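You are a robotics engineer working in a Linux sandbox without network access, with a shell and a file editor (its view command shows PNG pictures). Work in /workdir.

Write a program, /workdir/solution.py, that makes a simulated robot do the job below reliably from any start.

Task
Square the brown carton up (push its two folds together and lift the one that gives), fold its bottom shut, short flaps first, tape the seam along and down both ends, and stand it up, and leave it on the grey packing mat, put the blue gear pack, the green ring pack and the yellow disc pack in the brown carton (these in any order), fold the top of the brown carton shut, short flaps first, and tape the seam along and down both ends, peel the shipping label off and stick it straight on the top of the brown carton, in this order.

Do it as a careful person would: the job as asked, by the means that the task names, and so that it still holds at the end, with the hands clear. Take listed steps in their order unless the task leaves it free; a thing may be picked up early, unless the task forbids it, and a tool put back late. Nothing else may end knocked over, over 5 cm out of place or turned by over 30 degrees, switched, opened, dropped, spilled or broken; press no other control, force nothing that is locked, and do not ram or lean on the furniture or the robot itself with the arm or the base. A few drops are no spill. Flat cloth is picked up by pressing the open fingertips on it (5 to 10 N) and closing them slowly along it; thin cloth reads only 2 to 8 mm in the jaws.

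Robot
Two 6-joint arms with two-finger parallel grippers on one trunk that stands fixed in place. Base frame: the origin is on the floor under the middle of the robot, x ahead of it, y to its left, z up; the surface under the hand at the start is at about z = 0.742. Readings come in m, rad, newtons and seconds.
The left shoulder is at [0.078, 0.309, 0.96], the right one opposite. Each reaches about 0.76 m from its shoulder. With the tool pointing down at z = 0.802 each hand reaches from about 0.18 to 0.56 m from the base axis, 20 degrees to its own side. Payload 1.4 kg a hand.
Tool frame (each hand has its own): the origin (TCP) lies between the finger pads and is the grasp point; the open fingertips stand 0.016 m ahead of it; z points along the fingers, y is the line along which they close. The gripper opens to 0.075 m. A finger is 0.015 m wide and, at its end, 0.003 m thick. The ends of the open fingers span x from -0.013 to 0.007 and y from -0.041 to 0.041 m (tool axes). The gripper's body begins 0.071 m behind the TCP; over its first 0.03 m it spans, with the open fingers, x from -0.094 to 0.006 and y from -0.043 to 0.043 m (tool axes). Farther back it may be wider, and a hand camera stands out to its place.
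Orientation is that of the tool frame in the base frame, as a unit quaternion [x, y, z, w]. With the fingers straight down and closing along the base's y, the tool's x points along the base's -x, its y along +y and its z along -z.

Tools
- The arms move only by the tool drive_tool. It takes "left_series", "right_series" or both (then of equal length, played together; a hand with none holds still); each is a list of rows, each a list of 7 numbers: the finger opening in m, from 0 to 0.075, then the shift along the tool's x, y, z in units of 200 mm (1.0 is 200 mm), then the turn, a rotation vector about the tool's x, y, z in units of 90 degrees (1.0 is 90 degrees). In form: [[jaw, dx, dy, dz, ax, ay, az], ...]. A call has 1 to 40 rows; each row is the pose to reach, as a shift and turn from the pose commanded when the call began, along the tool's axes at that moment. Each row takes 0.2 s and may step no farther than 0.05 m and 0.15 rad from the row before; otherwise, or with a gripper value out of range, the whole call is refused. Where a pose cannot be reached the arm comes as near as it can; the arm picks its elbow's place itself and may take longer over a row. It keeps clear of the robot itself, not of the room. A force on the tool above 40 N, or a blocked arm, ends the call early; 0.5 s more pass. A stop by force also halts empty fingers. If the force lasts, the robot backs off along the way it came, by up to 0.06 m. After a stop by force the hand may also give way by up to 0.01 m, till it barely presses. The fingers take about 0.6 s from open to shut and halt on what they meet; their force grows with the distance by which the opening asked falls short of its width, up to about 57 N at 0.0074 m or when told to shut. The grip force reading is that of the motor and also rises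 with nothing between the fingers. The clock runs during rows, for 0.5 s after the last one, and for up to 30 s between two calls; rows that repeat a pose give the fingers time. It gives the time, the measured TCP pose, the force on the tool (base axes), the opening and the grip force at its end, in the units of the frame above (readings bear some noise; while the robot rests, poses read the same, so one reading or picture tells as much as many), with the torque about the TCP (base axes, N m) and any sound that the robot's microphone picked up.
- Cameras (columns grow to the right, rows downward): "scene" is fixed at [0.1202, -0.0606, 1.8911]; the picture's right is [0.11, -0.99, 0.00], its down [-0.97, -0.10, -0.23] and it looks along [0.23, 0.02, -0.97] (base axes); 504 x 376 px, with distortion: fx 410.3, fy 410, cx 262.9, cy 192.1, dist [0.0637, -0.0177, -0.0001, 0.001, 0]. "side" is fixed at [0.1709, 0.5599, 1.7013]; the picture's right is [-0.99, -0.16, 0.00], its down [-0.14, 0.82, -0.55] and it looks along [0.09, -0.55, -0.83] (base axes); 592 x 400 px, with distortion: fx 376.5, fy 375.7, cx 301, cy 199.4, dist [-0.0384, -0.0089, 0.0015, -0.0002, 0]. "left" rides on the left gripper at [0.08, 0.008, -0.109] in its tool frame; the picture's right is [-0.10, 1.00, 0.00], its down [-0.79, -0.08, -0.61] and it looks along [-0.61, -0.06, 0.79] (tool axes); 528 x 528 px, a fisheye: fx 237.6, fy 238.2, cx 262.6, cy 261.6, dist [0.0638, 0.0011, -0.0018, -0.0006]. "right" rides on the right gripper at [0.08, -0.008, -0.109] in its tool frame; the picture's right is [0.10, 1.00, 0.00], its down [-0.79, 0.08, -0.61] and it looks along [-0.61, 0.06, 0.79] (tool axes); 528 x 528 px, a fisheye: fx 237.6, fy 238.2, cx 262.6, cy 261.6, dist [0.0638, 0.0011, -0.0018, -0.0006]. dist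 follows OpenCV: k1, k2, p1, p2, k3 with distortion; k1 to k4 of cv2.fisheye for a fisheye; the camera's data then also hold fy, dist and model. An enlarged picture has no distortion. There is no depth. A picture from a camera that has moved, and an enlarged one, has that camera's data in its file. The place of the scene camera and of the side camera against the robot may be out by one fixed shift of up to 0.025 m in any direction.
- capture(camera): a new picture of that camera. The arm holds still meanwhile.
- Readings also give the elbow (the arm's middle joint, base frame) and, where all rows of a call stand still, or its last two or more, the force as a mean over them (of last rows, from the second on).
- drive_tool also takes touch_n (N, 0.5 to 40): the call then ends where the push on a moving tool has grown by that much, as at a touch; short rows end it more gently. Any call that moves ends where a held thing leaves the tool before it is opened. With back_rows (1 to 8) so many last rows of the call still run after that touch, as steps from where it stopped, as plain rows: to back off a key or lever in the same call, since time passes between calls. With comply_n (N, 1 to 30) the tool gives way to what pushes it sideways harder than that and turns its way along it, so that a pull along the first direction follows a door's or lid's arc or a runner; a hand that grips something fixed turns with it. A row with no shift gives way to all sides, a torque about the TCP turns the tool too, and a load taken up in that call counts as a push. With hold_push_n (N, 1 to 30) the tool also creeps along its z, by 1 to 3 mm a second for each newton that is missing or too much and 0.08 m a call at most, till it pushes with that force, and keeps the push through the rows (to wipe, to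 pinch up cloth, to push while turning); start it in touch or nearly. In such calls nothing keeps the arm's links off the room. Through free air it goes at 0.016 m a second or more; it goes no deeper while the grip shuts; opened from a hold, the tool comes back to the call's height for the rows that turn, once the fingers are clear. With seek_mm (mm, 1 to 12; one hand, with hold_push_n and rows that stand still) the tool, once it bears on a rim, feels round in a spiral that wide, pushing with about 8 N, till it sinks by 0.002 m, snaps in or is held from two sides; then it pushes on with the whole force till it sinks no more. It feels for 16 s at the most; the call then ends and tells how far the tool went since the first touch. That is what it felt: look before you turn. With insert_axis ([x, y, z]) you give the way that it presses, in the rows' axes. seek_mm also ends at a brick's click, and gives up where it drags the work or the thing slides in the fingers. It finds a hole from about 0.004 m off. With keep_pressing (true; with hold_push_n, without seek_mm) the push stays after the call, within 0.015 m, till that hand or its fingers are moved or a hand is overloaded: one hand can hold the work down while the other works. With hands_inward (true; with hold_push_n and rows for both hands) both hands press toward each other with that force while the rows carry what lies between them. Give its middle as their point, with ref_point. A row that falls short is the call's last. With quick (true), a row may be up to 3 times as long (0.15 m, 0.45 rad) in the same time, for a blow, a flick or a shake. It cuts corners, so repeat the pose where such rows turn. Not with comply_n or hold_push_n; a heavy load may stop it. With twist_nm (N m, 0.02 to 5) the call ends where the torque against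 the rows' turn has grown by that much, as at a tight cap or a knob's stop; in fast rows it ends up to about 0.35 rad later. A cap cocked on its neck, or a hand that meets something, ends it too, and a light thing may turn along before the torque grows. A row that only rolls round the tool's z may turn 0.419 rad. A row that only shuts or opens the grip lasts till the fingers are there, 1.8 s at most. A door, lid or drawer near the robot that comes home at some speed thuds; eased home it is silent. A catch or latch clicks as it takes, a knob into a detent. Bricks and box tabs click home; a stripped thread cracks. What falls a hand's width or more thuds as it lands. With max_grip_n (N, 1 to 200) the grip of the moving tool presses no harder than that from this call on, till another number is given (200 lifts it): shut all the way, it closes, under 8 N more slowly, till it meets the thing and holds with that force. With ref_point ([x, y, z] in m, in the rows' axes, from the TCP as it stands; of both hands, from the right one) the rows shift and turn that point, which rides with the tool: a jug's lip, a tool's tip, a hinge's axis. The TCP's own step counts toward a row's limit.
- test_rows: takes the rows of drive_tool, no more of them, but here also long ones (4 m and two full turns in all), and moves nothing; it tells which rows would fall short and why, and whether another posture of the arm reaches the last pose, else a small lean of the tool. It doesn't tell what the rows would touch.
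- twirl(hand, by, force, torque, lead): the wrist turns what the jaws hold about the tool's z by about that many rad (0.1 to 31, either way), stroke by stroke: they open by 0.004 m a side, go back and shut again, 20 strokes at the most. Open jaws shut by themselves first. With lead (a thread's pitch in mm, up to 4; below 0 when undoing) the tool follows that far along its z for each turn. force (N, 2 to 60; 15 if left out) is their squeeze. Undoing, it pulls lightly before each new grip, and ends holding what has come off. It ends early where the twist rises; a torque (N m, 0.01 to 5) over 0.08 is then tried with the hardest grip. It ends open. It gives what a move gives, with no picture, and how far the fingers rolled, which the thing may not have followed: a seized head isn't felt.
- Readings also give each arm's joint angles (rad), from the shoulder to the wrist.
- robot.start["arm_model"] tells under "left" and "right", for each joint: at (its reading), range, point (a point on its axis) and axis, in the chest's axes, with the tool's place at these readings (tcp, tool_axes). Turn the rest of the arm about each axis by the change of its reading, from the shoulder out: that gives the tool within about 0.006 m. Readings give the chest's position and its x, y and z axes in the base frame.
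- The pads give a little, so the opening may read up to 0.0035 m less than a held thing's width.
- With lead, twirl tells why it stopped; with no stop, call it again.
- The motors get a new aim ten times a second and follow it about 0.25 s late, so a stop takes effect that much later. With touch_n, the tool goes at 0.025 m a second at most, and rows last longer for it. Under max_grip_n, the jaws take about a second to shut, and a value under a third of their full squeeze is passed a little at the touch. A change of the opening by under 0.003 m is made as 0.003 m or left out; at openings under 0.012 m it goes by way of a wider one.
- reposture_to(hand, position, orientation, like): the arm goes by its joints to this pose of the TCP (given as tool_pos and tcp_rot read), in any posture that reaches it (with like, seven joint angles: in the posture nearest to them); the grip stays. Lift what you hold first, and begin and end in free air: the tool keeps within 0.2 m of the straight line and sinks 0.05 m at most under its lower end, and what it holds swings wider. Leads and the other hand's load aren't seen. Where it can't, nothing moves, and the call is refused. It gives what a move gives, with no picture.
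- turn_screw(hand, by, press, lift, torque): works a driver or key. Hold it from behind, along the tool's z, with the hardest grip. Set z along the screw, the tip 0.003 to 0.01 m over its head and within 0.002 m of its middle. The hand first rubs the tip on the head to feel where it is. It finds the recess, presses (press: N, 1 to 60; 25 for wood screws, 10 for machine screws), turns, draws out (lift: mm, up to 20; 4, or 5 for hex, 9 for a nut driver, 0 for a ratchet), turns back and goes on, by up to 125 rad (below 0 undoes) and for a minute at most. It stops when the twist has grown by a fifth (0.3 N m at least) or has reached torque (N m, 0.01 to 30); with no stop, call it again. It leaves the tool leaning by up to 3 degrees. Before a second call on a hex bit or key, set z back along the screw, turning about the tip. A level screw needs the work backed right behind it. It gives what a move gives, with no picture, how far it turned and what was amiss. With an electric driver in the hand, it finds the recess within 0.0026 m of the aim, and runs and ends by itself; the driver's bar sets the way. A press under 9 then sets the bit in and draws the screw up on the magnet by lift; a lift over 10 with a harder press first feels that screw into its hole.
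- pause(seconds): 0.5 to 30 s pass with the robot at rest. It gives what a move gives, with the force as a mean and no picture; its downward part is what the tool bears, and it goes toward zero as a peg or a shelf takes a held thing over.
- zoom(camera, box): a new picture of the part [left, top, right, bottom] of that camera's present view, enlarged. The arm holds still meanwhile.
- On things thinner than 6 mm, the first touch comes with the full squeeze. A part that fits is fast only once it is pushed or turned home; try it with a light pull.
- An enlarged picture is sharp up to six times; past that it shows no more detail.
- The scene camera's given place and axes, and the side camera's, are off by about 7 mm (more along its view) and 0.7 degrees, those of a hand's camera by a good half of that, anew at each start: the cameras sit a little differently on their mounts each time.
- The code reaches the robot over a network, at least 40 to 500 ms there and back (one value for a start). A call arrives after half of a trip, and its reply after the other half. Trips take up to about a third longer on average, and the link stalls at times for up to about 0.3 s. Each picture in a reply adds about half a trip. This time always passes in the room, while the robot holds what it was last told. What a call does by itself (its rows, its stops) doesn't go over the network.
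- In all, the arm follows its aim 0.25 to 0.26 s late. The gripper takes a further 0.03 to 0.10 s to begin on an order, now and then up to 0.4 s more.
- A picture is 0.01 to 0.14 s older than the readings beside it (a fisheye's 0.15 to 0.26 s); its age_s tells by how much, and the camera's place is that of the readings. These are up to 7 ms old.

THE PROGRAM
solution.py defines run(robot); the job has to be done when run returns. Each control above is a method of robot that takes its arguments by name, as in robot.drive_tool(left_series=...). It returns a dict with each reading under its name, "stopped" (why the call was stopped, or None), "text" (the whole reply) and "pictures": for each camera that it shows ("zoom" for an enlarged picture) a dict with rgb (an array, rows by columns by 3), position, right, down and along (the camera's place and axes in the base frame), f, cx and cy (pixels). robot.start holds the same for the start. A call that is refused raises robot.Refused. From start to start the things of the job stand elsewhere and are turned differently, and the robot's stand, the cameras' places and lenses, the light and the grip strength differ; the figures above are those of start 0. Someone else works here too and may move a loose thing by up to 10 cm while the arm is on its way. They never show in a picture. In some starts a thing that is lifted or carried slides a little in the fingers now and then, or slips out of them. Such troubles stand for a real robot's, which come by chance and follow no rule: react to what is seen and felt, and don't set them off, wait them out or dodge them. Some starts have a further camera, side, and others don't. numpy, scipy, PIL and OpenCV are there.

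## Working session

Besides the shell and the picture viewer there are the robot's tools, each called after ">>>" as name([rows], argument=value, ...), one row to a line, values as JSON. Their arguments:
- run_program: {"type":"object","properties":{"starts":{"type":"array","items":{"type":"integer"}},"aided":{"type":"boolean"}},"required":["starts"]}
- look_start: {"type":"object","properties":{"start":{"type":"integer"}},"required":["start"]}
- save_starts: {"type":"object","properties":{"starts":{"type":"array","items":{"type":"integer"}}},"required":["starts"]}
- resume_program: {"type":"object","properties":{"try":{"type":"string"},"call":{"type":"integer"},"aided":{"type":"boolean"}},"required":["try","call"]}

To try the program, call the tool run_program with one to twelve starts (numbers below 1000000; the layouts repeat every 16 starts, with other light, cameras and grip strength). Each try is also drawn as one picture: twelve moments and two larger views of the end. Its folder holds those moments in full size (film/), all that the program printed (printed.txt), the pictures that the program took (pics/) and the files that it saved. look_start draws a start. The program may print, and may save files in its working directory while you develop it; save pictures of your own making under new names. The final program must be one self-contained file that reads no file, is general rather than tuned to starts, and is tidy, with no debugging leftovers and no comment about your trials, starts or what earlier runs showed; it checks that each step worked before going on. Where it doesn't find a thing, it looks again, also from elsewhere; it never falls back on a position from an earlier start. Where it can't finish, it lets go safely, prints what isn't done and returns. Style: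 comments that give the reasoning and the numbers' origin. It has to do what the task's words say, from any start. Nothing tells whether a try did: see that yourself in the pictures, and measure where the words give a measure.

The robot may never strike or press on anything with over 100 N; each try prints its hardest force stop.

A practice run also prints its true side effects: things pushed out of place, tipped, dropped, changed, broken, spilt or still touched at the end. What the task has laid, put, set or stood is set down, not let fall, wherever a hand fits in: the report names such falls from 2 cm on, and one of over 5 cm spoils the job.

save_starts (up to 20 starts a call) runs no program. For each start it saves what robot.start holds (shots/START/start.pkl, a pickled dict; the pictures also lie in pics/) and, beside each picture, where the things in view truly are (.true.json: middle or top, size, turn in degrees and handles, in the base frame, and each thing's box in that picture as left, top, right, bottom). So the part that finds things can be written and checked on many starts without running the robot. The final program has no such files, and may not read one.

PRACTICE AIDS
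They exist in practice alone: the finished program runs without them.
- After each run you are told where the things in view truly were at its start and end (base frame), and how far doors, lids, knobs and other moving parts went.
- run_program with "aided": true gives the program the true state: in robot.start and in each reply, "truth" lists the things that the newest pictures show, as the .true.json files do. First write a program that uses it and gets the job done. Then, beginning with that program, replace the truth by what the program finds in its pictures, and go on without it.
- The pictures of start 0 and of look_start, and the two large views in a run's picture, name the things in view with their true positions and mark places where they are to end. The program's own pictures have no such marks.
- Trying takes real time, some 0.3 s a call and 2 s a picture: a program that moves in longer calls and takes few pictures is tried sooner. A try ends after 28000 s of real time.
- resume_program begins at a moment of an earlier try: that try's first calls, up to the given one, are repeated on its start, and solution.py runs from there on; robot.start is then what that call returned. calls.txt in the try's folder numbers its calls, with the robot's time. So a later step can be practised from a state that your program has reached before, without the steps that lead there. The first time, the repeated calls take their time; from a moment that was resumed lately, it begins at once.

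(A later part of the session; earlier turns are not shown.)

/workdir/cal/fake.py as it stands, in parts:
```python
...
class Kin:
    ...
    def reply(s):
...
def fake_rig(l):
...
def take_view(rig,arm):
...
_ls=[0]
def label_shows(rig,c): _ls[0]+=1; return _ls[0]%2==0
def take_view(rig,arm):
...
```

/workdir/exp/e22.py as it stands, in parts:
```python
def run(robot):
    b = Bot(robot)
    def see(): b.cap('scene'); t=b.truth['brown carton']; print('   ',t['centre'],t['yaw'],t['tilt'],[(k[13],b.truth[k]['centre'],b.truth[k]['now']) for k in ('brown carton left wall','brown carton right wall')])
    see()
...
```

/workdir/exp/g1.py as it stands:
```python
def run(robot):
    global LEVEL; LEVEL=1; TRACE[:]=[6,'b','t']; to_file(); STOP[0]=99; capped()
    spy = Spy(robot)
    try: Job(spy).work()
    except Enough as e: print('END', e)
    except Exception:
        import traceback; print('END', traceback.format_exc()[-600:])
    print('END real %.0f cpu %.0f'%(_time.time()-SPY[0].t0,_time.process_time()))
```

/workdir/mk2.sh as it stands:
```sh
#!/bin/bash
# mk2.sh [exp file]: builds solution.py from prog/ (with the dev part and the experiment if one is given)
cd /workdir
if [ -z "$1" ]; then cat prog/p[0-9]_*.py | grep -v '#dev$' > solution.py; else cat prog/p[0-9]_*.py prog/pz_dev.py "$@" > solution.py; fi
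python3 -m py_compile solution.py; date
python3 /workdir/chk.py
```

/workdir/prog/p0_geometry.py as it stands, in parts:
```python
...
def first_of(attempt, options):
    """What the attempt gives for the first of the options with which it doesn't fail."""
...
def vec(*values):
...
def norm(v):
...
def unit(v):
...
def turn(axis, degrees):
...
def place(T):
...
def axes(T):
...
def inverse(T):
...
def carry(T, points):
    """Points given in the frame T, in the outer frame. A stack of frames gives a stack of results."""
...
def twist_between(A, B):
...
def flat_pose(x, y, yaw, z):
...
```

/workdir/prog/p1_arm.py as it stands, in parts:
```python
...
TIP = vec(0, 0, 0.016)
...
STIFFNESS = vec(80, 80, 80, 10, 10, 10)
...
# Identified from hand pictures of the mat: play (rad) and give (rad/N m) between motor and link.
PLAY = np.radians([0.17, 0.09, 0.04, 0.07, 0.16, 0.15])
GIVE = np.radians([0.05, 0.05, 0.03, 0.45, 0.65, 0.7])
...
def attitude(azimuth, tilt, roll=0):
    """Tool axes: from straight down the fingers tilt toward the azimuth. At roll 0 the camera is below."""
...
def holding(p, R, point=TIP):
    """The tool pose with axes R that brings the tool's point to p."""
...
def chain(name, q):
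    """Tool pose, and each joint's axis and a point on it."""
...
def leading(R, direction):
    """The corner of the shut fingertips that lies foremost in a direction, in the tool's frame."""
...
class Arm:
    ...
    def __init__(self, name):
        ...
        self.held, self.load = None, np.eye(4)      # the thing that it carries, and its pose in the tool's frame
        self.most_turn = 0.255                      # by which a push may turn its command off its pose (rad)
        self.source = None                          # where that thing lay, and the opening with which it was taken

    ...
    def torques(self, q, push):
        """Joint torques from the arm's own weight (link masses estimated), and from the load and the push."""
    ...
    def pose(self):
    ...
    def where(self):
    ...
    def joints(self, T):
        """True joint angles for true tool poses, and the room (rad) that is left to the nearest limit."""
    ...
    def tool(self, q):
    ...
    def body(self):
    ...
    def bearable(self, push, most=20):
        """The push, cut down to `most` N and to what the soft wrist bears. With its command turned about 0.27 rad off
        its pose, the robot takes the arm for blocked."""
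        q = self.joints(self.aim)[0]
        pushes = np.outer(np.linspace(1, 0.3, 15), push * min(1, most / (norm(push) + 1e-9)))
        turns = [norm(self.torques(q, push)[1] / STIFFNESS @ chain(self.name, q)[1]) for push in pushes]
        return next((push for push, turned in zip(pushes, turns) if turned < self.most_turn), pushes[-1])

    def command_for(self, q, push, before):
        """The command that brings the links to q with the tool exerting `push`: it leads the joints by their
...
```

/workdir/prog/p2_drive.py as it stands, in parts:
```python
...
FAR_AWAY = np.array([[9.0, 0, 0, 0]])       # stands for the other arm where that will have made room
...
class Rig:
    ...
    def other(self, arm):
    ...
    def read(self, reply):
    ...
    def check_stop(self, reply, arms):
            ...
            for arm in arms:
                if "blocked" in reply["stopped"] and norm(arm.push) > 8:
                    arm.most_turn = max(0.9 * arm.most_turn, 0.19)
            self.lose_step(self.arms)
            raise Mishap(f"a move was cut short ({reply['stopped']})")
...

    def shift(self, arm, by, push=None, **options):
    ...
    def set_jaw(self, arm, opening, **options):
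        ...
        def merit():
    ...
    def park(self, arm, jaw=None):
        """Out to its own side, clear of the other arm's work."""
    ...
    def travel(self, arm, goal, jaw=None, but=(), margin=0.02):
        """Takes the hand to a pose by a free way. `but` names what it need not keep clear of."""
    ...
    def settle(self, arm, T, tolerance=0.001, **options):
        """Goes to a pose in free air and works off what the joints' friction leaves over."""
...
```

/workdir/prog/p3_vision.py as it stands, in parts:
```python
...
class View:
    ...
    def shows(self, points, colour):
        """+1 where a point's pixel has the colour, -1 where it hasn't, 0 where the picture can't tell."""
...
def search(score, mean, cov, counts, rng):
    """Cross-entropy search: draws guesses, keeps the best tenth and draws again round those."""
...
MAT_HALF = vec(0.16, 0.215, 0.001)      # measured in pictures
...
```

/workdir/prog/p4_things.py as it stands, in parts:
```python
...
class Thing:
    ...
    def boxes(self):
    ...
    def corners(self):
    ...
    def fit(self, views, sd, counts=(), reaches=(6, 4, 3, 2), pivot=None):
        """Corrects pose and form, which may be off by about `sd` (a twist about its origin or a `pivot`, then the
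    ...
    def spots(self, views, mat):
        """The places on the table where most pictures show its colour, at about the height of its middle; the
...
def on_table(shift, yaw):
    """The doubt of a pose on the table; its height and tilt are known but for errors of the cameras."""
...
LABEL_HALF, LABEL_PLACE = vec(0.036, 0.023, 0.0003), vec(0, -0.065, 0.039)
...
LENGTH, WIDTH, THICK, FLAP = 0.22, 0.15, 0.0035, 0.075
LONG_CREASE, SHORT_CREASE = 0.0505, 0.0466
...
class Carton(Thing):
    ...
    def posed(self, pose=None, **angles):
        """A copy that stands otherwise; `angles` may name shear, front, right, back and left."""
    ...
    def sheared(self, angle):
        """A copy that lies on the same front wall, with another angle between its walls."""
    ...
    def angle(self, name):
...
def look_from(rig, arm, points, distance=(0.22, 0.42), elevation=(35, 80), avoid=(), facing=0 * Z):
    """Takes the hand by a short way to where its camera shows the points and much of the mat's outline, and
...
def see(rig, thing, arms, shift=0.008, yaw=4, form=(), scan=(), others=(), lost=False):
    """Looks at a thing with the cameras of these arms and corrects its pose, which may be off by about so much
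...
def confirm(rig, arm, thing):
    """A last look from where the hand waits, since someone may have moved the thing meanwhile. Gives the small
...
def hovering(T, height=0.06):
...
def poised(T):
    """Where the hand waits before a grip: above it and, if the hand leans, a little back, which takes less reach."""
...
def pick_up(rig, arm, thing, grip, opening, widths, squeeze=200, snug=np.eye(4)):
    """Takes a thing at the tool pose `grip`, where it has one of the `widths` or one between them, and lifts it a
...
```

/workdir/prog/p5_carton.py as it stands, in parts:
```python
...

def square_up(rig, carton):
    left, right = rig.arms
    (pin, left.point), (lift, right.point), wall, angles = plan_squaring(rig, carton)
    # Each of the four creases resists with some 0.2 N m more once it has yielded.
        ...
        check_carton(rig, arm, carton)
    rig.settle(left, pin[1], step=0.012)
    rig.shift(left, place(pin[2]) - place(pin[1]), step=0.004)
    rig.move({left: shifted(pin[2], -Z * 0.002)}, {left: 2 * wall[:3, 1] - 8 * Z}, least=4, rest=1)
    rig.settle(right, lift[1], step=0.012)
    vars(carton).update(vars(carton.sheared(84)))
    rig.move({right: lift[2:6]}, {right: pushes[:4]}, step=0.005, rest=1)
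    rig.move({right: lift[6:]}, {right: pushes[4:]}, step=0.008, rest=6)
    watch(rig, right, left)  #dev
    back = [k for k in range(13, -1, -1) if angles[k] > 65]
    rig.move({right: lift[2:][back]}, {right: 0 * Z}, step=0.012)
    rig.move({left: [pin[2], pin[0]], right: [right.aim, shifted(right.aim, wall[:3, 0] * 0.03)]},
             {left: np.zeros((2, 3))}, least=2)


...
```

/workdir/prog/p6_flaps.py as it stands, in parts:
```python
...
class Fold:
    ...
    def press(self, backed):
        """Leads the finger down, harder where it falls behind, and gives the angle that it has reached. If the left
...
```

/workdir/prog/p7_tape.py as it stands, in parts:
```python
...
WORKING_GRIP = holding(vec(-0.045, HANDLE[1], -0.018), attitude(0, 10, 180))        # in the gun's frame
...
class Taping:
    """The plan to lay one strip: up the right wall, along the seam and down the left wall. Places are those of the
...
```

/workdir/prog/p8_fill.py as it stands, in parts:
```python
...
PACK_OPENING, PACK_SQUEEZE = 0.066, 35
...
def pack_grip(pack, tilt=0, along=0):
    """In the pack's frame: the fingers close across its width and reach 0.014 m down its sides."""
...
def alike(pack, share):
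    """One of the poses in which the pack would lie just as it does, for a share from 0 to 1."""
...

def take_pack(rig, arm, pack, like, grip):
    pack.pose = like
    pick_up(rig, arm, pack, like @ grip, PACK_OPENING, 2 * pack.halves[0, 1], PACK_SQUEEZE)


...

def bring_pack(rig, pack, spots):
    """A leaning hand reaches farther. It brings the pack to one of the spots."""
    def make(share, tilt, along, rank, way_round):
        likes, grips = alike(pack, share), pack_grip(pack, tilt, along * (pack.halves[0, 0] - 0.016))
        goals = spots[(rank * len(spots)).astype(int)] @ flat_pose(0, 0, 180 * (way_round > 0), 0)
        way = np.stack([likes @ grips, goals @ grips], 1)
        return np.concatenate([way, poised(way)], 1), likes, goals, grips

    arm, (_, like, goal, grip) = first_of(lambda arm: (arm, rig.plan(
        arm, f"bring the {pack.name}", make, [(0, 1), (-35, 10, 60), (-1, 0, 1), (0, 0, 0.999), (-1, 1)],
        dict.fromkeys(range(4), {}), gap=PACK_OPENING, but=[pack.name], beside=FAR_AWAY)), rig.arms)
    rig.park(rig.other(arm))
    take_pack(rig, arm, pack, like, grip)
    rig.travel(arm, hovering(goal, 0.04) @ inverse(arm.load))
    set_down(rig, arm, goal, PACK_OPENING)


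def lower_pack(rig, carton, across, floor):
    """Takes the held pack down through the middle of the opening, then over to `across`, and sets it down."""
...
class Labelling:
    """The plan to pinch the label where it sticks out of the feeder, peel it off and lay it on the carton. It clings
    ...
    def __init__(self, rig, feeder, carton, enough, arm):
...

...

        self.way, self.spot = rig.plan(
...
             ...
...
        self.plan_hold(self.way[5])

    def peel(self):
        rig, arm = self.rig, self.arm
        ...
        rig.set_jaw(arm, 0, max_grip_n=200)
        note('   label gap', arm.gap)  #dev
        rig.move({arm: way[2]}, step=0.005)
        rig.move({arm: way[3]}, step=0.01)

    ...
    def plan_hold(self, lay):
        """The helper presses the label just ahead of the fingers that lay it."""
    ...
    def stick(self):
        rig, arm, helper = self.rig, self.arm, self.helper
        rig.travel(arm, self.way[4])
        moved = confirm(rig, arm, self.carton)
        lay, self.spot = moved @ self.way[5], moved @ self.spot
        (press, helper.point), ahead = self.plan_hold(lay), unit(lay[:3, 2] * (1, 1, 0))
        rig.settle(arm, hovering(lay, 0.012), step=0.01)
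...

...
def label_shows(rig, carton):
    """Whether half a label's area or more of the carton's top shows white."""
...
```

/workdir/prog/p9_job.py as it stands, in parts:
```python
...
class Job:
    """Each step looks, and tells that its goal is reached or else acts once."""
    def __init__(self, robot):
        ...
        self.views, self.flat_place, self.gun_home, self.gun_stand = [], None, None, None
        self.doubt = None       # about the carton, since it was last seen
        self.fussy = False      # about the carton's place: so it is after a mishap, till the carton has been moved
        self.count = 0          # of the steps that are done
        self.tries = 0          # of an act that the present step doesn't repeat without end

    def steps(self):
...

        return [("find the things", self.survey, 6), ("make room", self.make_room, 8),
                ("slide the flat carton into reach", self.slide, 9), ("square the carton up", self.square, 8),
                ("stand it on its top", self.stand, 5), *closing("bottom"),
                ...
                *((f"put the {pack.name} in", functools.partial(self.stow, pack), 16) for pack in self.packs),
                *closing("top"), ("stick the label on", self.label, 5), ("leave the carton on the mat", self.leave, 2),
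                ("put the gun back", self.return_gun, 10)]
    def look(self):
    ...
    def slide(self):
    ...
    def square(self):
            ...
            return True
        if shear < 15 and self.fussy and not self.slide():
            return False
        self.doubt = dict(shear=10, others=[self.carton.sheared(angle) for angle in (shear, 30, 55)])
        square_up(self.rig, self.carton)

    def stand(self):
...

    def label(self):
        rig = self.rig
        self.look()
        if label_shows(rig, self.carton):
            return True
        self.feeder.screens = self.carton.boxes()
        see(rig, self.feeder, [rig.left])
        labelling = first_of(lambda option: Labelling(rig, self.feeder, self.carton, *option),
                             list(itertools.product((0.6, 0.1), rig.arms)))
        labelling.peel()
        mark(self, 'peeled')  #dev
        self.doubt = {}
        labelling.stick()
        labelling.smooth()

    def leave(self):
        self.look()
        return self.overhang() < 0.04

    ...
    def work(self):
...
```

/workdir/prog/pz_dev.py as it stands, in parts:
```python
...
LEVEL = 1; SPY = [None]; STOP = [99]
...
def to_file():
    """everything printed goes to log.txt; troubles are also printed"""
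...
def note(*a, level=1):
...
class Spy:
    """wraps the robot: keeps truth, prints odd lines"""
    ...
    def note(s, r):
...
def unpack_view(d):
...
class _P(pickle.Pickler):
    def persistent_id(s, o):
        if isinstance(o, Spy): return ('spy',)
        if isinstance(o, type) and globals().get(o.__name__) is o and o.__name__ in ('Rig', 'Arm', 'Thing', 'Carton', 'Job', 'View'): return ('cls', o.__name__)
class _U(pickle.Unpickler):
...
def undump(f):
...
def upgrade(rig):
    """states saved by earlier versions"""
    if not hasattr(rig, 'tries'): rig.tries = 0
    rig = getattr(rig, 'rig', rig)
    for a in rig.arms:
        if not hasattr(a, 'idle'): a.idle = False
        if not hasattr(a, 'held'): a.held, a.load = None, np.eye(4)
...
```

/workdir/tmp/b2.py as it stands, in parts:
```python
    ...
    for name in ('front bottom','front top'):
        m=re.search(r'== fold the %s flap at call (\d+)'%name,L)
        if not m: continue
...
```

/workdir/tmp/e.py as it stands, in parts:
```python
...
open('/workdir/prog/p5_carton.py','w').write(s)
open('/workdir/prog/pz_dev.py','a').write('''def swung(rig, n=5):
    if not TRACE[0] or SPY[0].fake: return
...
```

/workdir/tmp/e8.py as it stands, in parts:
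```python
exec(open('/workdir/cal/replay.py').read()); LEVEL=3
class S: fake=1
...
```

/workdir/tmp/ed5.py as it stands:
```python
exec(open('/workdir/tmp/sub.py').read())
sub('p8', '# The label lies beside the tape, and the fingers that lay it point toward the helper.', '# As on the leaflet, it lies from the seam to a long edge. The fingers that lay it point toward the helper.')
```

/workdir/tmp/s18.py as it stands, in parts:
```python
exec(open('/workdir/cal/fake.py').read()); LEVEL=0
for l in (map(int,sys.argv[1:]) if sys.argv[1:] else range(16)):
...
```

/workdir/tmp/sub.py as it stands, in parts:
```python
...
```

```bash
cd /workdir && cat > tmp/b1.py <<'EOF'
exec(open('/workdir/cal/fake.py').read()); LEVEL=0
import re
for run in sys.argv[1:]:
  log=open('/workdir/runs/%s/log.txt'%run).read()
  for n in re.findall(r'== fold the front \w+ flap at call (\d+)',log):
    rig0=fake_rig(0); job,t=undump('/workdir/runs/%s/state_%s.pkl'%(run,n)); rig=job.rig; rig.robot=rig0.robot; g=job.gun; c=job.carton
    R=rig.right; R.held=g; R.load=inverse(WORKING_GRIP); rig.things=[x for x in rig.things if x is not g]
    try: tp=Taping(rig,c,not job.packed)
    except Mishap as e: print(run,n,e); continue
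    L=rig.left; way,L.point=tp.hold; L.aim=way[1]; q=L.joints(L.aim)[0]; o=[]
    for F in (13*(.17*tp.top[:3,0]-Z), 2*tp.top[:3,0]-14*Z, 4.1*tp.top[:3,0]-14*Z):
        p=L.bearable(F); L.lean=np.zeros(6); C=L.command_for(q,p,q); M=chain('left',q-L.error[:6]-GIVE*sum(L.torques(q,p)))[0]; tw=twist_between(M,C)
        o.append('F%.1f d%.0f r%.3f'%(norm(p),norm(tw[:3])*1e3,norm(tw[3:])))
    print(run[4:],n,*o,fmt(L.torques(q,p)[1]/STIFFNESS,1,2),'BLOCK' if re.search(r'blocked \(hand',log[log.index('flap at call '+n):].split('== tape')[0]) else '',flush=True)
EOF
(python3 tmp/b1.py 110_start{111,103,101,100} > tmp/o14.txt 2>&1 & python3 tmp/b1.py 110_start{96,98,104,106} > tmp/o15.txt 2>&1; wait; cat tmp/o14.txt tmp/o15.txt)
```

```text
start111 216 F13.2 d78 r0.242 F12.7 d77 r0.241 F14.6 d77 r0.226 [-0.02 -0.09 -0.05 -0.09 -0.02 -0.00] 
start111 539 F11.2 d85 r0.240 F10.6 d82 r0.234 F13.2 d90 r0.243 [-0.02 -0.09 -0.05 -0.11 -0.02 -0.00] BLOCK
start103 298 F12.5 d78 r0.239 F12.0 d76 r0.237 F14.6 d81 r0.238 [-0.02 -0.09 -0.05 -0.10 -0.02 -0.00] 
start103 725 F10.6 d85 r0.238 F10.6 d87 r0.245 F12.4 d91 r0.245 [-0.02 -0.09 -0.05 -0.12 -0.01 -0.00] BLOCK
start101 261 F11.2 d81 r0.239 F10.6 d78 r0.233 F13.2 d86 r0.243 [-0.01 -0.09 -0.05 -0.11 -0.02 -0.00] 
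start101 765 F10.5 d85 r0.233 F10.6 d87 r0.241 F12.4 d90 r0.236 [-0.01 -0.09 -0.05 -0.11 -0.02 -0.00] 
start100 312 F12.5 d81 r0.243 F12.0 d79 r0.241 F14.6 d85 r0.243 [-0.02 -0.09 -0.06 -0.10 -0.02 -0.00] 
start100 707 F12.5 d86 r0.243 F12.0 d85 r0.240 F14.6 d91 r0.244 [-0.02 -0.09 -0.05 -0.10 -0.02 -0.00] 
start96 218 F13.2 d78 r0.237 F12.7 d77 r0.236 F14.6 d78 r0.220 [-0.02 -0.09 -0.05 -0.08 -0.02 -0.00] 
start96 635 F13.2 d76 r0.217 F14.1 d84 r0.243 F14.6 d74 r0.196 [-0.02 -0.09 -0.05 -0.07 -0.03 0.00] 
start98 231 F13.2 d77 r0.231 F13.4 d80 r0.244 F14.6 d76 r0.213 [-0.02 -0.09 -0.05 -0.08 -0.02 0.00] 
start98 578 F13.2 d80 r0.220 F14.2 d88 r0.247 F14.6 d78 r0.198 [-0.02 -0.09 -0.05 -0.06 -0.03 0.00] 
start104 201 F13.2 d79 r0.241 F12.7 d78 r0.240 F14.6 d79 r0.224 [-0.02 -0.09 -0.05 -0.09 -0.04 0.00] 
start104 576 F13.2 d73 r0.201 F14.1 d80 r0.226 F14.5 d70 r0.178 [-0.02 -0.09 -0.05 -0.05 -0.02 0.00] 
start106 199 F13.2 d77 r0.237 F12.7 d76 r0.236 F14.6 d76 r0.221 [-0.02 -0.09 -0.05 -0.08 -0.02 -0.00] 
start106 586 F13.2 d73 r0.208 F14.2 d81 r0.234 F14.6 d71 r0.186 [-0.02 -0.09 -0.05 -0.06 -0.03 0.00] 
```

```bash
cd /workdir && cat > tmp/ed6.py <<'EOF'
exec(open('/workdir/tmp/sub.py').read())
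sub('p1', '''        self.most_turn = 0.255                      # by which a push may turn its command off its pose (rad)
''', '''        self.slack = 1                              # the share of MOST_OFFSET that its pushes may use
''', '''        """The push, cut down to `most` N and to what the soft wrist bears. With its command turned about 0.27 rad off
        its pose, the robot takes the arm for blocked."""
''', '''        """The push, cut down to `most` N and to what the soft arm bears."""
''', '''        turns = [norm(self.torques(q, push)[1] / STIFFNESS @ chain(self.name, q)[1]) for push in pushes]
        return next((push for push, turned in zip(pushes, turns) if turned < self.most_turn), pushes[-1])
''', '''        told = q - np.array([self.torques(q, push)[1] for push in pushes]) / STIFFNESS
        offsets = norm(twist_between(self.tool(q), self.tool(told)).reshape(-1, 2, 3))
        return next(iter(pushes[(offsets < self.slack * MOST_OFFSET).all(1)]), pushes[-1])
''', '''PLAY = np''', '''MOST_OFFSET = vec(0.086, 0.255)     # of a command (m, rad); from about 0.1 m or 0.27 rad on, the arm counts as blocked
PLAY = np''')
sub('p2', '''                if "blocked" in reply["stopped"] and norm(arm.push) > 8:
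                    arm.most_turn = max(0.9 * arm.most_turn, 0.19)
''', '''                if "blocked" in reply["stopped"] and norm(arm.push) > 5:
                    arm.slack = max(0.9 * arm.slack, 0.75)
''')
sub('pz', "        if not hasattr(a, 'idle')", "        if not hasattr(a, 'slack'): a.slack = 1\n        if not hasattr(a, 'idle')")
EOF
python3 tmp/ed6.py && sed -n 12,28p prog/p1_arm.py && ./mk2.sh exp/g1.py && sed -i 's/rig=job.rig; rig.robot/upgrade(job); rig=job.rig; rig.robot/' tmp/b1.py && cat > tmp/p1.py <<'EOF'
exec(open('/workdir/cal/replay.py').read())
def risen(views, carton, wall, angle):
    up = carton.sheared(angle); flat = carton.sheared(2)
    tipped = flat.posed(wall @ pose(-X * (LENGTH / 2 + .012), turn(Y, -12)) @ pose(X * LENGTH / 2) @ inverse(wall) @ flat.pose)
    o=[]
    for state, sd in ((up, np.r_[on_table(.003, 1.5), 5]), (tipped, np.r_[.012, .012, .006, np.radians([2, 2, 4]), 1]), (flat, np.r_[on_table(.012, 4), 1])):
        state.fit(views, np.r_[sd, np.full(8, 2)], reaches=(16, 10, 6, 4, 3)); o+=[state.share, state.merit(views)]
    return o, up.form[0]
for f in sorted(glob.glob('/workdir/runs/10[45]*/pin_*.pkl')):
    d=undump(f)
    if d['angle']>0:
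        import re
        run=f.split('/')[3]; n=f.split('_')[-1][:-4]
        views=[load_view(run,n,v) if 0 else unpack_view(v) for v in d['views']]; c=d['thing']; c.screens=[]
        print(run,n,d['angle'],c.form[0],len(views),end=' ')
        try: o,s=risen(views,c,d['wall'],d['angle']); print(fmt(o,1,2),'%.0f'%s, d['truth'].get('brown carton left wall',{}).get('now'))
        except Exception as e: print(repr(e))
EOF
python3 tmp/b1.py 110_start{111,103,100} > tmp/o14.txt 2>&1 & python3 tmp/p1.py; wait; cat tmp/o14.txt
```

```text
OPEN = 0.075
TIP = vec(0, 0, 0.016)

# Identified from the lag of the joint readings behind their commands: stiffness (N m/rad), the dead band
# that friction leaves (rad), and how that band widens with the joint's load (rad/N m).
STIFFNESS = vec(80, 80, 80, 10, 10, 10)
DEAD_BAND = vec(0.0068, 0.009, 0.003, 0.020, 0.0185, 0.015)
DEAD_BAND_PER_LOAD = vec(0, 0.002, 0.0033, 0.004, 0, 0)
DROOP = vec(0, 0.0003, 0.0008, 0, 0, 0)
# Identified from hand pictures of the mat: play (rad) and give (rad/N m) between motor and link.
MOST_OFFSET = vec(0.086, 0.255)     # of a command (m, rad); from about 0.1 m or 0.27 rad on, the arm counts as blocked
PLAY = np.radians([0.17, 0.09, 0.04, 0.07, 0.16, 0.15])
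GIVE = np.radians([0.05, 0.05, 0.03, 0.45, 0.65, 0.7])
# What differs from one day to the next, and by about how much: six joint offsets, the shift and turn of the
# arm's base, and the shift and turn of the camera on its mount.
ERROR_MEAN = np.r_[np.zeros(9), 0, np.radians(-0.9), 0, np.zeros(6)]
ERROR_SD = np.r_[np.radians([0.5, 0.6, 0.6, 3, 2.5, 2.5]), 0.025, 0.025, 0.008, np.radians([0.25, 0.5, 1.5]),
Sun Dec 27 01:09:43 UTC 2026
104_start16 79 29.571428571428573 2.2856754182162096 2 [0.76 0.76 0.17 -0.02 0.19 -0.55] 29 28.3
104_start20 93 29.571428571428573 2.2401429449204513 2 [0.24 0.07 0.17 -0.24 0.12 -0.58] 30 19.9
104_start21 83 29.571428571428573 2.2291820232715907 2 [0.41 0.41 0.19 0.04 0.17 -0.53] 31 23.8
104_start22 76 29.571428571428573 2.584578137496975 2 [0.73 0.70 0.19 -0.02 0.10 -0.66] 29 28.4
104_start25 61 29.571428571428573 2.2051185414423298 2 [0.22 -0.57 0.09 -0.60 0.95 0.95] 29 2.0
104_start25 88 29.571428571428573 1.8135462011509147 2 [0.70 0.70 0.35 0.24 0.25 -0.37] 27 27.5
104_start31 61 29.571428571428573 2.2644645284159317 2 [0.74 0.74 0.23 0.04 0.18 -0.63] 29 29.1
104_start33 110 71.2469563046541 63.041580751377964 2 [0.37 0.19 0.09 -0.75 0.25 -0.54] 72 82.1
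104_start33 63 29.571428571428573 2.056908978499397 2 [0.14 -0.78 0.10 -0.73 0.46 -0.05] 32 2.0
104_start33 87 29.571428571428573 1.9479155442831866 2 [0.81 0.79 0.22 0.02 0.07 -0.63] 30 28.8
104_start34 108 29.571428571428573 1.9594335209521025 2 [0.30 0.30 0.07 -0.28 0.12 -0.52] 35 10.6
104_start34 86 29.571428571428573 2.134315140983665 2 [0.15 -0.62 0.13 -0.54 0.87 0.86] 29 2.0
104_start39 84 29.571428571428573 2.1167577416747916 2 [0.51 0.51 0.37 0.30 0.13 -0.58] 32 24.1
104_start40 61 29.571428571428573 1.915761580748064 2 [0.77 0.77 0.25 0.03 0.23 -0.50] 28 27.2
104_start43 126 29.571428571428573 1.5213795599439095 2 [0.68 0.68 0.31 0.20 0.12 -0.62] 29 28.4
104_start43 151 71.57049036455936 63.453351373075556 2 [0.44 0.33 0.10 -0.75 0.21 -0.60] 76 83.4
104_start43 99 29.571428571428573 2.0610080414880154 2 [0.16 -0.61 0.06 -0.68 0.92 0.92] 28 2.0
104_start46 81 29.571428571428573 2.251653071049021 2 [0.77 0.77 0.19 0.02 0.26 -0.45] 27 27.0
105_start50 88 29.571428571428573 2.365292082563524 2 [0.78 0.78 0.17 -0.06 0.18 -0.56] 29 28.3
105_start51 60 29.571428571428573 2.220940958538879 2 [0.67 0.67 0.37 0.25 0.26 -0.32] 28 27.6
105_start52 99 29.571428571428573 2.3422724075387635 2 [0.75 0.75 0.34 0.24 0.19 -0.49] 27 25.6
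105_start53 83 29.571428571428573 2.0732679467348714 2 [0.56 0.56 0.31 0.25 0.20 -0.44] 30 24.7
105_start54 95 29.571428571428573 2.27618335582193 2 [0.86 0.86 0.21 0.01 0.22 -0.52] 29 28.7
105_start55 111 29.571428571428573 2.6039102472524087 2 [0.45 0.45 0.20 0.01 0.14 -0.53] 34 22.8
105_start55 87 29.571428571428573 2.192106925900192 2 [0.17 0.01 0.70 0.70 0.22 -0.41] 29 4.1
105_start58 63 29.571428571428573 2.2521268158169225 2 [0.68 0.68 0.29 0.12 0.16 -0.52] 28 28.5
105_start59 83 29.571428571428573 2.281303464229234 2 [0.66 0.66 0.19 -0.03 0.09 -0.55] 29 28.6
105_start60 82 29.571428571428573 2.2343975194676817 2 [0.78 0.78 0.24 0.14 0.15 -0.47] 27 26.3
105_start61 58 29.571428571428573 2.6276015399094903 2 [0.61 0.61 0.20 0.09 0.24 -0.38] 28 26.3
105_start62 78 29.571428571428573 2.3556146070303154 2 [0.82 0.82 0.17 -0.02 0.26 -0.46] 29 27.6
105_start63 60 29.571428571428573 2.045381042969132 2 [0.90 0.90 0.26 0.09 0.18 -0.57] 28 27.7
start111 216 F13.2 d78 r0.242 F12.7 d77 r0.241 F14.6 d77 r0.226 [-0.02 -0.09 -0.05 -0.09 -0.02 -0.00] 
start111 539 F10.6 d80 r0.226 F9.9 d77 r0.218 F11.7 d80 r0.215 [-0.01 -0.08 -0.04 -0.10 -0.02 -0.00] BLOCK
start103 298 F12.5 d78 r0.239 F12.0 d76 r0.237 F14.6 d81 r0.238 [-0.02 -0.09 -0.05 -0.10 -0.02 -0.00] 
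start103 725 F9.9 d80 r0.222 F9.9 d81 r0.229 F11.0 d80 r0.215 [-0.01 -0.08 -0.04 -0.10 -0.01 -0.00] BLOCK
start100 312 F12.5 d81 r0.243 F12.0 d79 r0.241 F13.9 d80 r0.230 [-0.02 -0.09 -0.05 -0.10 -0.02 -0.00] 
start100 707 F11.9 d82 r0.230 F11.3 d79 r0.226 F13.1 d82 r0.219 [-0.02 -0.09 -0.05 -0.09 -0.02 -0.00] 
```

```bash
cd /workdir && cat > tmp/ed7.py <<'EOF'
exec(open('/workdir/tmp/sub.py').read())
sub('p1', '''# Identified from hand pictures of the mat: play (rad) and give (rad/N m) between motor and link.
MOST_OFFSET = vec(0.086, 0.255)     # of a command (m, rad); from about 0.1 m or 0.27 rad on, the arm counts as blocked
''', '''# With its command about 0.1 m or 0.27 rad off its pose, the robot takes an arm for blocked.
MOST_OFFSET = vec(0.088, 0.255)
# Identified from hand pictures of the mat: play (rad) and give (rad/N m) between motor and link.
''')
sub('p5', '''def square_up(rig, carton):
    left, right = rig.arms
''', '''def opens(rig, carton, wall, angle):
    """Whether the walls have opened to this angle. If the pin doesn't hold, the carton tips as a whole or stays flat."""
    views, flat, merits = [take_view(rig, arm) for arm in rig.arms], carton.sheared(2), []
    tipping = wall @ pose(-X * (LENGTH / 2 + 0.012), turn(Y, -0.4 * angle)) @ pose(X * LENGTH / 2) @ inverse(wall)
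    for state, sd in ((carton.sheared(angle), np.r_[on_table(0.003, 1.5), 5]), (flat, np.r_[on_table(0.012, 4), 1]),
                      (flat.posed(tipping @ flat.pose), np.r_[0.012, 0.012, 0.006, np.radians([2, 2, 4]), 1])):
        state.fit(views, np.r_[sd, np.full(8, 2)], reaches=(16, 10, 6, 4, 3))
        merits.append(state.merit(views))
    note('   opens', fmt(merits, 1, 2), brief(rig))  #dev
    return np.argmax(merits) == 0


def square_up(rig, carton, higher):
    """The pinning fingertip comes in `higher` than planned."""
    left, right = rig.arms
''', '''    rig.settle(left, pin[1], step=0.012)
''', '''    pin_probe(rig, pin, wall)  #dev
    rig.settle(left, hovering(pin[1], higher), step=0.012)
''', '''    rig.settle(right, lift[1], step=0.012)
    vars(carton).update(vars(carton.sheared(84)))
    rig.move({right: lift[2:6]}, {right: pushes[:4]}, step=0.005, rest=1)
    rig.move({right: lift[6:]}, {right: pushes[4:]}, step=0.008, rest=6)
    watch(rig, right, left)  #dev
    back = [k for k in range(13, -1, -1) if angles[k] > 65]
    rig.move({right: lift[2:][back]}, {right: 0 * Z}, step=0.012)
''', '''    pin_seen(rig, pin, wall, higher)  #dev
    rig.settle(right, lift[1], step=0.012)
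    rig.move({right: lift[2:6]}, {right: pushes[:4]}, step=0.005, rest=1)
    back = [2, 1, 0]
    if carton.angle("shear") > 15 or opens(rig, carton, wall, angles[3]):
        vars(carton).update(vars(carton.sheared(84)))
        rig.move({right: lift[6:]}, {right: pushes[4:]}, step=0.008, rest=6)
        watch(rig, right, left)  #dev
        back = [k for k in range(13, -1, -1) if angles[k] > 65]
    rig.move({right: lift[2:][back]}, {right: 0 * Z}, step=0.012)
''')
sub('p9', '''        if shear < 15 and self.fussy and not self.slide():
            return False
''', '''        if shear < 15 and (self.fussy or self.lifts) and not self.slide():
            return False
''', '''        square_up(self.rig, self.carton)
''', '''        # The hand's height is known to about 2 mm, and the ledge that it pins is 3.5 mm high.
        self.lifts += 1
        square_up(self.rig, self.carton, (0, 0.002, -0.002)[(self.lifts - 1) % 3])
''', '''        self.tries = 0          # of an act''', '''        self.lifts = 0          # of the flat carton's fold
        self.tries = 0          # of an act''', '("square the carton up", self.square, 8)', '("square the carton up", self.square, 14)')
open('/workdir/prog/pz_dev.py','a').write('''
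PROBE = [0]
def pin_probe(rig, pin, wall):
    if SPY[0].fake or not PROBE[0]: return
    a = rig.left; rig.settle(a, pin[1], step=0.012); z = carry(pin[1], a.point)[2] - .0045; o = []
    for f in (3, 8):
        rig.move({a: hovering(pin[1], -.0065)}, {a: -f * Z}, least=3, rest=1); o.append(a.where()[2] - z)
    rig.move({a: hovering(pin[1], .006)}, {a: 0 * Z}, least=3)
    print('END probe', fmt(o, n=1), 'edge %.0f' % ((np.abs(carry(inverse(rig.mat), a.where())) - MAT_HALF)[0] * 1e3))
def pin_seen(rig, pin, wall, higher):
    if SPY[0].fake: return
    a = rig.left; d = (a.where() - carry(pin[2], a.point)) @ axes(wall) + .0045 * Z
    print('END' * PROBE[0] + '   pin', fmt(d, n=1), 'along %.0f rise %.1f higher %.1f' % (*(1e3 * carry(inverse(wall), carry(pin[2], a.point))[::2] - (0, 4.5)), higher * 1e3), shot(rig, 'left')[:24] if PROBE[0] else '')
    if PROBE[0]: zoom(rig, a, a.where(), .06)
''')
sub('pz', "    if not hasattr(rig, 'tries'): rig.tries = 0\n", "    if not hasattr(rig, 'tries'): rig.tries = 0\n    if not hasattr(rig, 'lifts'): rig.lifts = 0\n")
EOF
python3 tmp/ed7.py && cat > exp/h2.py <<'EOF'
def run(robot):
    global LEVEL; LEVEL=1; TRACE[:]=[6,'b','t']; to_file(); STOP[0]=4; capped(3, 500); PROBE[0]=1
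    spy = Spy(robot)
    try: Job(spy).work()
    except Enough as e: print('END', e)
    except Exception:
        import traceback; print('END', traceback.format_exc()[-600:])
EOF
./mk2.sh exp/h2.py && sed -i 's/^_ls=\[0\]/def opens(*a): return True\n_ls=[0]/' cal/fake.py && python3 tmp/k6.py 0 2 5 14 | cut -c1-300
```

```text
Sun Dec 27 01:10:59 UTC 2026
14 [439 -208 867] 1:[] 3:[0.56 1.00 0.59 -0.86 0.54 0.93] 4:[0.54 1.00] 5:[0.78] 6:[1.00 1.00 0.94 1.00] 6s
```

```bash
cd /workdir && cat > tmp/ed8.py <<'EOF'
exec(open('/workdir/tmp/sub.py').read())
sub('p8', '''def take_pack(rig, arm, pack, like, grip):
    pack.pose = like
    pick_up(rig, arm, pack, like @ grip, PACK_OPENING, 2 * pack.halves[0, 1], PACK_SQUEEZE)
''', '''def take_pack(rig, arm, pack, like, grip, snug=np.eye(4)):
    pack.pose = like
    widths = 2 * pack.halves[0, 1], 2 * np.abs(snug[1, :3]) @ pack.halves[0]
    pick_up(rig, arm, pack, like @ snug @ grip, PACK_OPENING, widths, PACK_SQUEEZE, snug)
''')
between('p8', 'def bring_pack', '    rig.park(rig.other(arm))\n    take_pack', '''def bring_pack(rig, pack, spots):
    """A hand that tilts along the pack reaches farther. It brings the pack to one of the spots. If need be it also leans
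    across it, by no more than lets both fingertips reach its sides; the pack then turns to lie flat in the jaws."""
    def make(share, tilt, along, lean, rank, way_round):
        likes, grips = alike(pack, share), pack_grip(pack, tilt, along * (pack.halves[0, 0] - 0.016))
        goals = spots[(rank * len(spots)).astype(int)] @ flat_pose(0, 0, 180 * (way_round > 0), 0)
        snugs = pose(0 * Z, turn(X, lean))
        way = np.stack([likes @ snugs @ grips, goals @ grips], 1)
        return np.concatenate([way, poised(way)], 1), likes, goals, grips, snugs

    def plan(option):
        lean, arm = option
        ranges = [(0, 1), (-35, 10, 60), (-1, 0, 1), (-lean, 0, lean), (0, 0, 0.999), (-1, 1)]
        return arm, *rig.plan(arm, f"bring the {pack.name}", make, ranges, dict.fromkeys(range(4), {}),
                              gap=PACK_OPENING, but=[pack.name], beside=FAR_AWAY)

    arm, _, like, goal, grip, snug = first_of(plan, list(itertools.product((0, 20), rig.arms)))
''')
sub('p8', 'take_pack(rig, arm, pack, like, grip)\n    rig.travel', 'take_pack(rig, arm, pack, like, grip, snug)\n    rig.travel')
sub('p8', '''        self.plan_hold(self.way[5])
''', '''        self.plan_hold(self.way[5])
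        self.peeled = False
''', '''        note('   label gap', arm.gap)  #dev
''', '''        self.peeled = True
        note('   label gap', arm.gap)  #dev
''', '''        rig.travel(arm, self.way[4])
        moved = confirm(rig, arm, self.carton)
        lay, self.spot = moved @ self.way[5], moved @ self.spot
''', '''        rig.travel(arm, self.way[4], 0)
        moved = confirm(rig, arm, self.carton) @ self.seen_at @ inverse(self.planned_at)
        lay, self.spot = moved @ self.way[5], moved @ self.spot
''') if 0 else None
EOF
python3 tmp/ed8.py; sed -n '/^def bring_pack/,/^def lower_pack/p' prog/p8_fill.py | tail -12; sed -n '/^class View/,/^def /p' prog/p3_vision.py | grep -n "def shows" -A16
```

```text
        ranges = [(0, 1), (-35, 10, 60), (-1, 0, 1), (-lean, 0, lean), (0, 0, 0.999), (-1, 1)]
        return arm, *rig.plan(arm, f"bring the {pack.name}", make, ranges, dict.fromkeys(range(4), {}),
                              gap=PACK_OPENING, but=[pack.name], beside=FAR_AWAY)

    arm, _, like, goal, grip, snug = first_of(plan, list(itertools.product((0, 20), rig.arms)))
    rig.park(rig.other(arm))
    take_pack(rig, arm, pack, like, grip, snug)
    rig.travel(arm, hovering(goal, 0.04) @ inverse(arm.load))
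    set_down(rig, arm, goal, PACK_OPENING)


def lower_pack(rig, carton, across, floor):
66:    def shows(self, points, colour):
67-        """+1 where a point's pixel has the colour, -1 where it hasn't, 0 where the picture can't tell."""
68-        if colour not in self.masks:
69-            mask = self.coloured(self.log, colour).astype(np.uint8) * self.shown
70-            if colour in ("blue", "green", "yellow"):       # the packs' white labels count as part of them
71-                mask = cv2.morphologyEx(mask, cv2.MORPH_CLOSE, np.ones((3, 3)))
72-                for contour in cv2.findContours(mask, cv2.RETR_EXTERNAL, cv2.CHAIN_APPROX_SIMPLE)[0]:
73-                    cv2.fillConvexPoly(mask, cv2.convexHull(contour), 1)
74-            self.masks[colour] = (2 * mask.astype(np.float32) - 1) * self.shown
75-        return self.sample(self.masks[colour], self.project(points))
76-
77-    def edges(self, points, along, outward, reach, accept):
78-        """Searches across the image of each edge point, `reach` pixels either way, for the nearest strong step
79-        whose colours inside and outside pass `accept`. Gives pixels, normals, and which were found."""
80-        pixels = self.project(points)
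81-        tangent = unit(self.project(points + 0.001 * along) - pixels)
82-        normal = tangent[:, ::-1] * (-1, 1)
```

```bash
cd /workdir && cat > tmp/ed9.py <<'EOF'
exec(open('/workdir/tmp/sub.py').read())
between('p8', '        self.way, self.spot = rig.plan(', None, '''        self.way, spot = rig.plan(
            arm, "peel the label", make, [(-0.02, 0, 0.02), (-30, 0, 30), (45, 60, 80), (-1, 1), (-1, 1)],
            {0: {}, 1: {"touched": feeder.boxes()[:1], "but": ["feeder"]}, 3: {}, 4: {},
             5: {"gap": 0, "touched": carton.boxes(), "but": ["carton"], "tip": 0.05}}, enough, gap=0.025, beside=FAR_AWAY)
        self.lay, self.spot = inverse(carton.pose) @ (self.way[5], spot)       # of the hand and the label, on the carton
        self.pinched = False
        self.plan_hold(self.way[5])

    def peel(self):
        rig, arm = self.rig, self.arm
        arm.point = TIP
        rig.park(self.helper)
        rig.travel(arm, self.way[0], 0.025)
        way = confirm(rig, arm, self.feeder) @ self.way[:4]
        rig.settle(arm, way[1], step=0.01)
        rig.set_jaw(arm, 0, max_grip_n=200)
        self.pinched = True
        rig.move({arm: way[2]}, step=0.005)
        rig.move({arm: way[3]}, step=0.01)

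    def plan_presses(self, spots, beside):
        def make(azimuth, tilt, roll):
            R = attitude(azimuth, tilt, roll)
            way = holding(carry(self.carton.pose @ self.spot, spots), R[:, None], leading(R, -Z)[:, None])
            return np.concatenate([hovering(way[:, :1], 0.02), way], 1), leading(R, -Z)

        return self.rig.plan(self.helper, "press the label", make, [(-180, 180), (0, 25, 68), (-180, 180)],
                             dict.fromkeys((0, 1, len(spots)), {}), gap=0, but=["carton"], touched=self.carton.boxes(),
                             beside=beside)

    def plan_hold(self, lay):
        """The helper presses the label just ahead of the fingers that lay it."""
        spheres, ahead = self.arm.spheres(self.arm.joints(lay)[0], 0.012), unit(lay[:3, 2] * (1, 1, 0))
        at = carry(inverse(self.carton.pose @ self.spot), carry(lay, TIP) + 0.021 * ahead)
        return self.plan_presses([at * (1, 1, 0)], spheres[norm(spheres[:, :3] - place(lay)) > 0.03])

    def stick(self):
        rig, arm, helper = self.rig, self.arm, self.helper
        arm.point = TIP
        rig.park(helper)
        rig.travel(arm, hovering(self.carton.pose @ self.lay, 0.04), 0)
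        confirm(rig, arm, self.carton)
        lay = self.carton.pose @ self.lay
        (press, helper.point), ahead = self.plan_hold(lay), unit(lay[:3, 2] * (1, 1, 0))
        rig.settle(arm, hovering(lay, 0.012), step=0.01)
        rig.move({arm: hovering(lay, 0.004)}, step=0.003, rest=1)
        rig.move({arm: lay}, {arm: -2 * Z}, step=0.003, rest=2)
        rig.travel(helper, press[0], 0)
        rig.move({helper: press[1]}, step=0.005)
        rig.move({helper: press[1]}, {helper: helper.bearable(-8 * Z)}, least=3, rest=1)
        note('   label push', fmt(helper.push, 1, 1))  #dev
        watch(rig, arm, helper)  #dev
        rig.move({arm: hovering(lay, 0.002)}, {arm: 0 * Z}, rest=1)
        self.pinched = False
        rig.set_jaw(arm, 0.012)
        rig.shift(arm, 0.003 * Z - 0.036 * ahead, step=0.003, rest=1)
        rig.shift(arm, 0.03 * Z - 0.03 * ahead, step=0.01)
        rig.move({helper: press[0]}, {helper: 0 * Z}, least=2)
        rig.park(arm)

    def smooth(self):
        """Dabs the label down, from its middle to its corners."""
        rig, helper = self.rig, self.helper
        spots = [(x, y, 0) for x in (0, -0.026, 0.026) for y in (-0.013, 0.013)]
        presses, helper.point = self.plan_presses(spots, self.arm.body())
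        rig.travel(helper, presses[0], 0)
        for T in presses[1:]:
            rig.move({helper: [hovering(T, 0.012), T, T, T, hovering(T, 0.012)]},
                     {helper: np.outer((0, 0, 1, 1, 0), helper.bearable(-8 * Z))}, step=0.008, least=2)

    def lies_on_carton(self):
        """Whether half a label's area or more of the carton's top shows white. The helper looks, since the other hand's
        camera would show a label that clings to its fingers."""
        cell, carton = 0.004, self.carton
        top = np.mgrid[-0.1:0.1:cell, -0.068:0.07:cell, 0:1].reshape(3, -1).T + Z * (LONG_CREASE + THICK / 2)
        self.rig.park(self.arm)
        view = look_from(self.rig, self.helper, carry(carton.pose, top[::20]), (0.18, 0.3), (55, 90))
        area = (view.shows(carry(carton.pose, top), "white") > 0).sum() * cell ** 2
        note('   white area %.2f' % (area / (4 * LABEL_HALF[0] * LABEL_HALF[1]))); report(self.rig, carton, [view], (carton.pose, 0))  #dev
        return area > 0.5 * 4 * LABEL_HALF[0] * LABEL_HALF[1]

    def is_in_feeder(self):
        """Seen aslant from the front, the label shows white before the dark feeder."""
        points = carry(self.feeder.pose, LABEL_PLACE + LABEL_HALF * np.mgrid[-0.8:0.8:9j, -0.2:0.8:5j, 0:1].reshape(3, -1).T)
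        view = look_from(self.rig, self.helper, points, (0.18, 0.3), (30, 60), facing=-self.feeder.pose[:3, 1])
        note('   label in feeder %.2f' % (view.shows(points, "white") > 0).mean())  #dev
        return (view.shows(points, "white") > 0).mean() > 0.3
''')
between('p9', '    def label(self):', '    def leave(self):', '''    def label(self):
        """A label that is neither on the carton nor in the feeder still clings to the finger, and is laid again."""
        rig, labelling = self.rig, self.labelling
        self.look()
        if labelling and not labelling.pinched and labelling.lies_on_carton():
            return True
        if not labelling or not labelling.pinched and labelling.is_in_feeder():
            self.feeder.screens = self.carton.boxes()
            see(rig, self.feeder, [rig.left])
            labelling = self.labelling = first_of(lambda option: Labelling(rig, self.feeder, self.carton, *option),
                                                  list(itertools.product((0.6, 0.1), rig.arms)))
            labelling.peel()
            mark(self, 'peeled')  #dev
        self.doubt = {}
        labelling.stick()
        labelling.smooth()

''')
sub('p9', '''        self.doubt = None       # about''', '''        self.labelling = None
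        self.doubt = None       # about''', '("stick the label on", self.label, 5)', '("stick the label on", self.label, 7)')
sub('pz', "    if not hasattr(rig, 'lifts')", "    if not hasattr(rig, 'labelling'): rig.labelling = None\n    if not hasattr(rig, 'lifts')", "'Carton', 'Job', 'View')", "'Carton', 'Job', 'View', 'Labelling')")
s=open('/workdir/cal/fake.py').read().replace("def label_shows(rig,c): _ls[0]+=1; return _ls[0]%2==0","def _lo(self): look_from(self.rig,self.helper,carry(self.carton.pose,np.mgrid[-0.1:0.1:.004,-0.068:0.07:.004,0:1].reshape(3,-1).T[::20]+Z*.052),(0.18,0.3),(55,90)); return True\nLabelling.lies_on_carton=_lo"); open('/workdir/cal/fake.py','w').write(s)
EOF
python3 tmp/ed9.py; grep -n "label push\|peeled" prog/p8_fill.py; grep -n "def first_of" -A12 prog/p0_geometry.py; grep -n "def park" -A5 prog/p2_drive.py; ./mk2.sh exp/h2.py; (python3 tmp/k6.py 0 12 22 12 > tmp/o14.txt 2>&1 & python3 tmp/k6.py 0 20 22 15 5 7 > tmp/o15.txt 2>&1; wait; cat tmp/o14.txt tmp/o15.txt | grep -v strip); for s in 98 111; do sed -n '/== tape the top/,$p' runs/110_start$s/log.txt | grep -i "plan\|feeder\|trouble"; done
```

```text
246:        note('   label push', fmt(helper.push, 1, 1))  #dev
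25:def first_of(attempt, options):
26-    """What the attempt gives for the first of the options with which it doesn't fail."""
27-    for option in options[:-1]:
28-        try:
29-            return attempt(option)
30-        except Mishap:
31-            continue
32-    return attempt(options[-1])
33-
34-
35-# ---------------------------------------------------------------------------------------------------------
36-# Geometry. Poses are 4 x 4 matrices; most helpers also take stacks of them.
37-# ---------------------------------------------------------------------------------------------------------
188:    def park(self, arm, jaw=None):
189-        """Out to its own side, clear of the other arm's work."""
190-        s = MIRROR[arm.name]
191-        self.travel(arm, pose((0.27, -s * 0.47, 1.03), attitude(-s * 30, 15)), jaw)
192-
193-    def travel(self, arm, goal, jaw=None, but=(), margin=0.02):
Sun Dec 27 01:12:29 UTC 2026
12 [440 -165 794] 1:[1.00] 13:[0.44 0.44 1.00 0.28 1.00] 14:[0.53 0.38 0.37 1.00] 15:[1.00 0.54 0.53 1.00] 16:[0.93] 17:[0.75] 18:[0.61] 19:[0.85] 20:[1.00 0.82 1.00 1.00] 20:[0.90 0.85] 21:[0.88 1.00] 22:[] 23:[1.00] 29s
15 [440 -245 794] 1:[] 20:[-0.02 0.90 0.88] 21:[0.90 1.00] 22:[] 23:[] 3s
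5 [460 -260 794] 1:[-3.65 1.00] 20:[0.68 0.85] 21:[0.91 1.00] 22:[] 23:[] 3s
7 [510 -210 794] 1:[1.00] 20:[0.82 0.87] 21:[0.86 1.00] 22:[] 23:[] 2s
  saw 688 feeder 0.66 [613 -33 778] yaw 63.6 [] moved [-2 -1 1] [0.2 -0.1 0.5]
   plan l peel the label -17.77 [-9 30 45 -269 -1] 3:reach
   plan r peel the label -9.17 [-20 -30 45 1 -166] 3:reach
   plan l peel the label -17.77 [-9 30 45 -1 1] 3:reach
   plan r peel the label -9.17 [-20 -30 45 196 0] 3:reach
Trouble with the step 'stick the label on': the right hand has no room to peel the label.
  saw 703 feeder 0.74 [613 -34 778] yaw -116.7 [] moved [1 -1 -0] [0.3 0.1 179.7]
  saw 706 feeder 0.72 [613 -33 777] yaw -116.2 [] moved [-0 1 -1] [-0.2 -0.1 0.5]
  saw 740 feeder 0.66 [643 3 777] yaw -66.5 [] moved [1 -2 -1] [-0.1 0.3 -1.3]
   plan l peel the label 0.02 [-20 -9 45 -1 -1] 1:carton3#55=0 3:reach 4:j6- 5:j6-
  saw 743 feeder 0.61 [641 4 779] yaw -66.2 [] moved [-2 0 2] [0.3 -0.4 0.3]
Trouble with the step 'stick the label on': a move was cut short (stopped in row 4 (left hand): the arm was blocked; the commanded pose is now the measured one).
```

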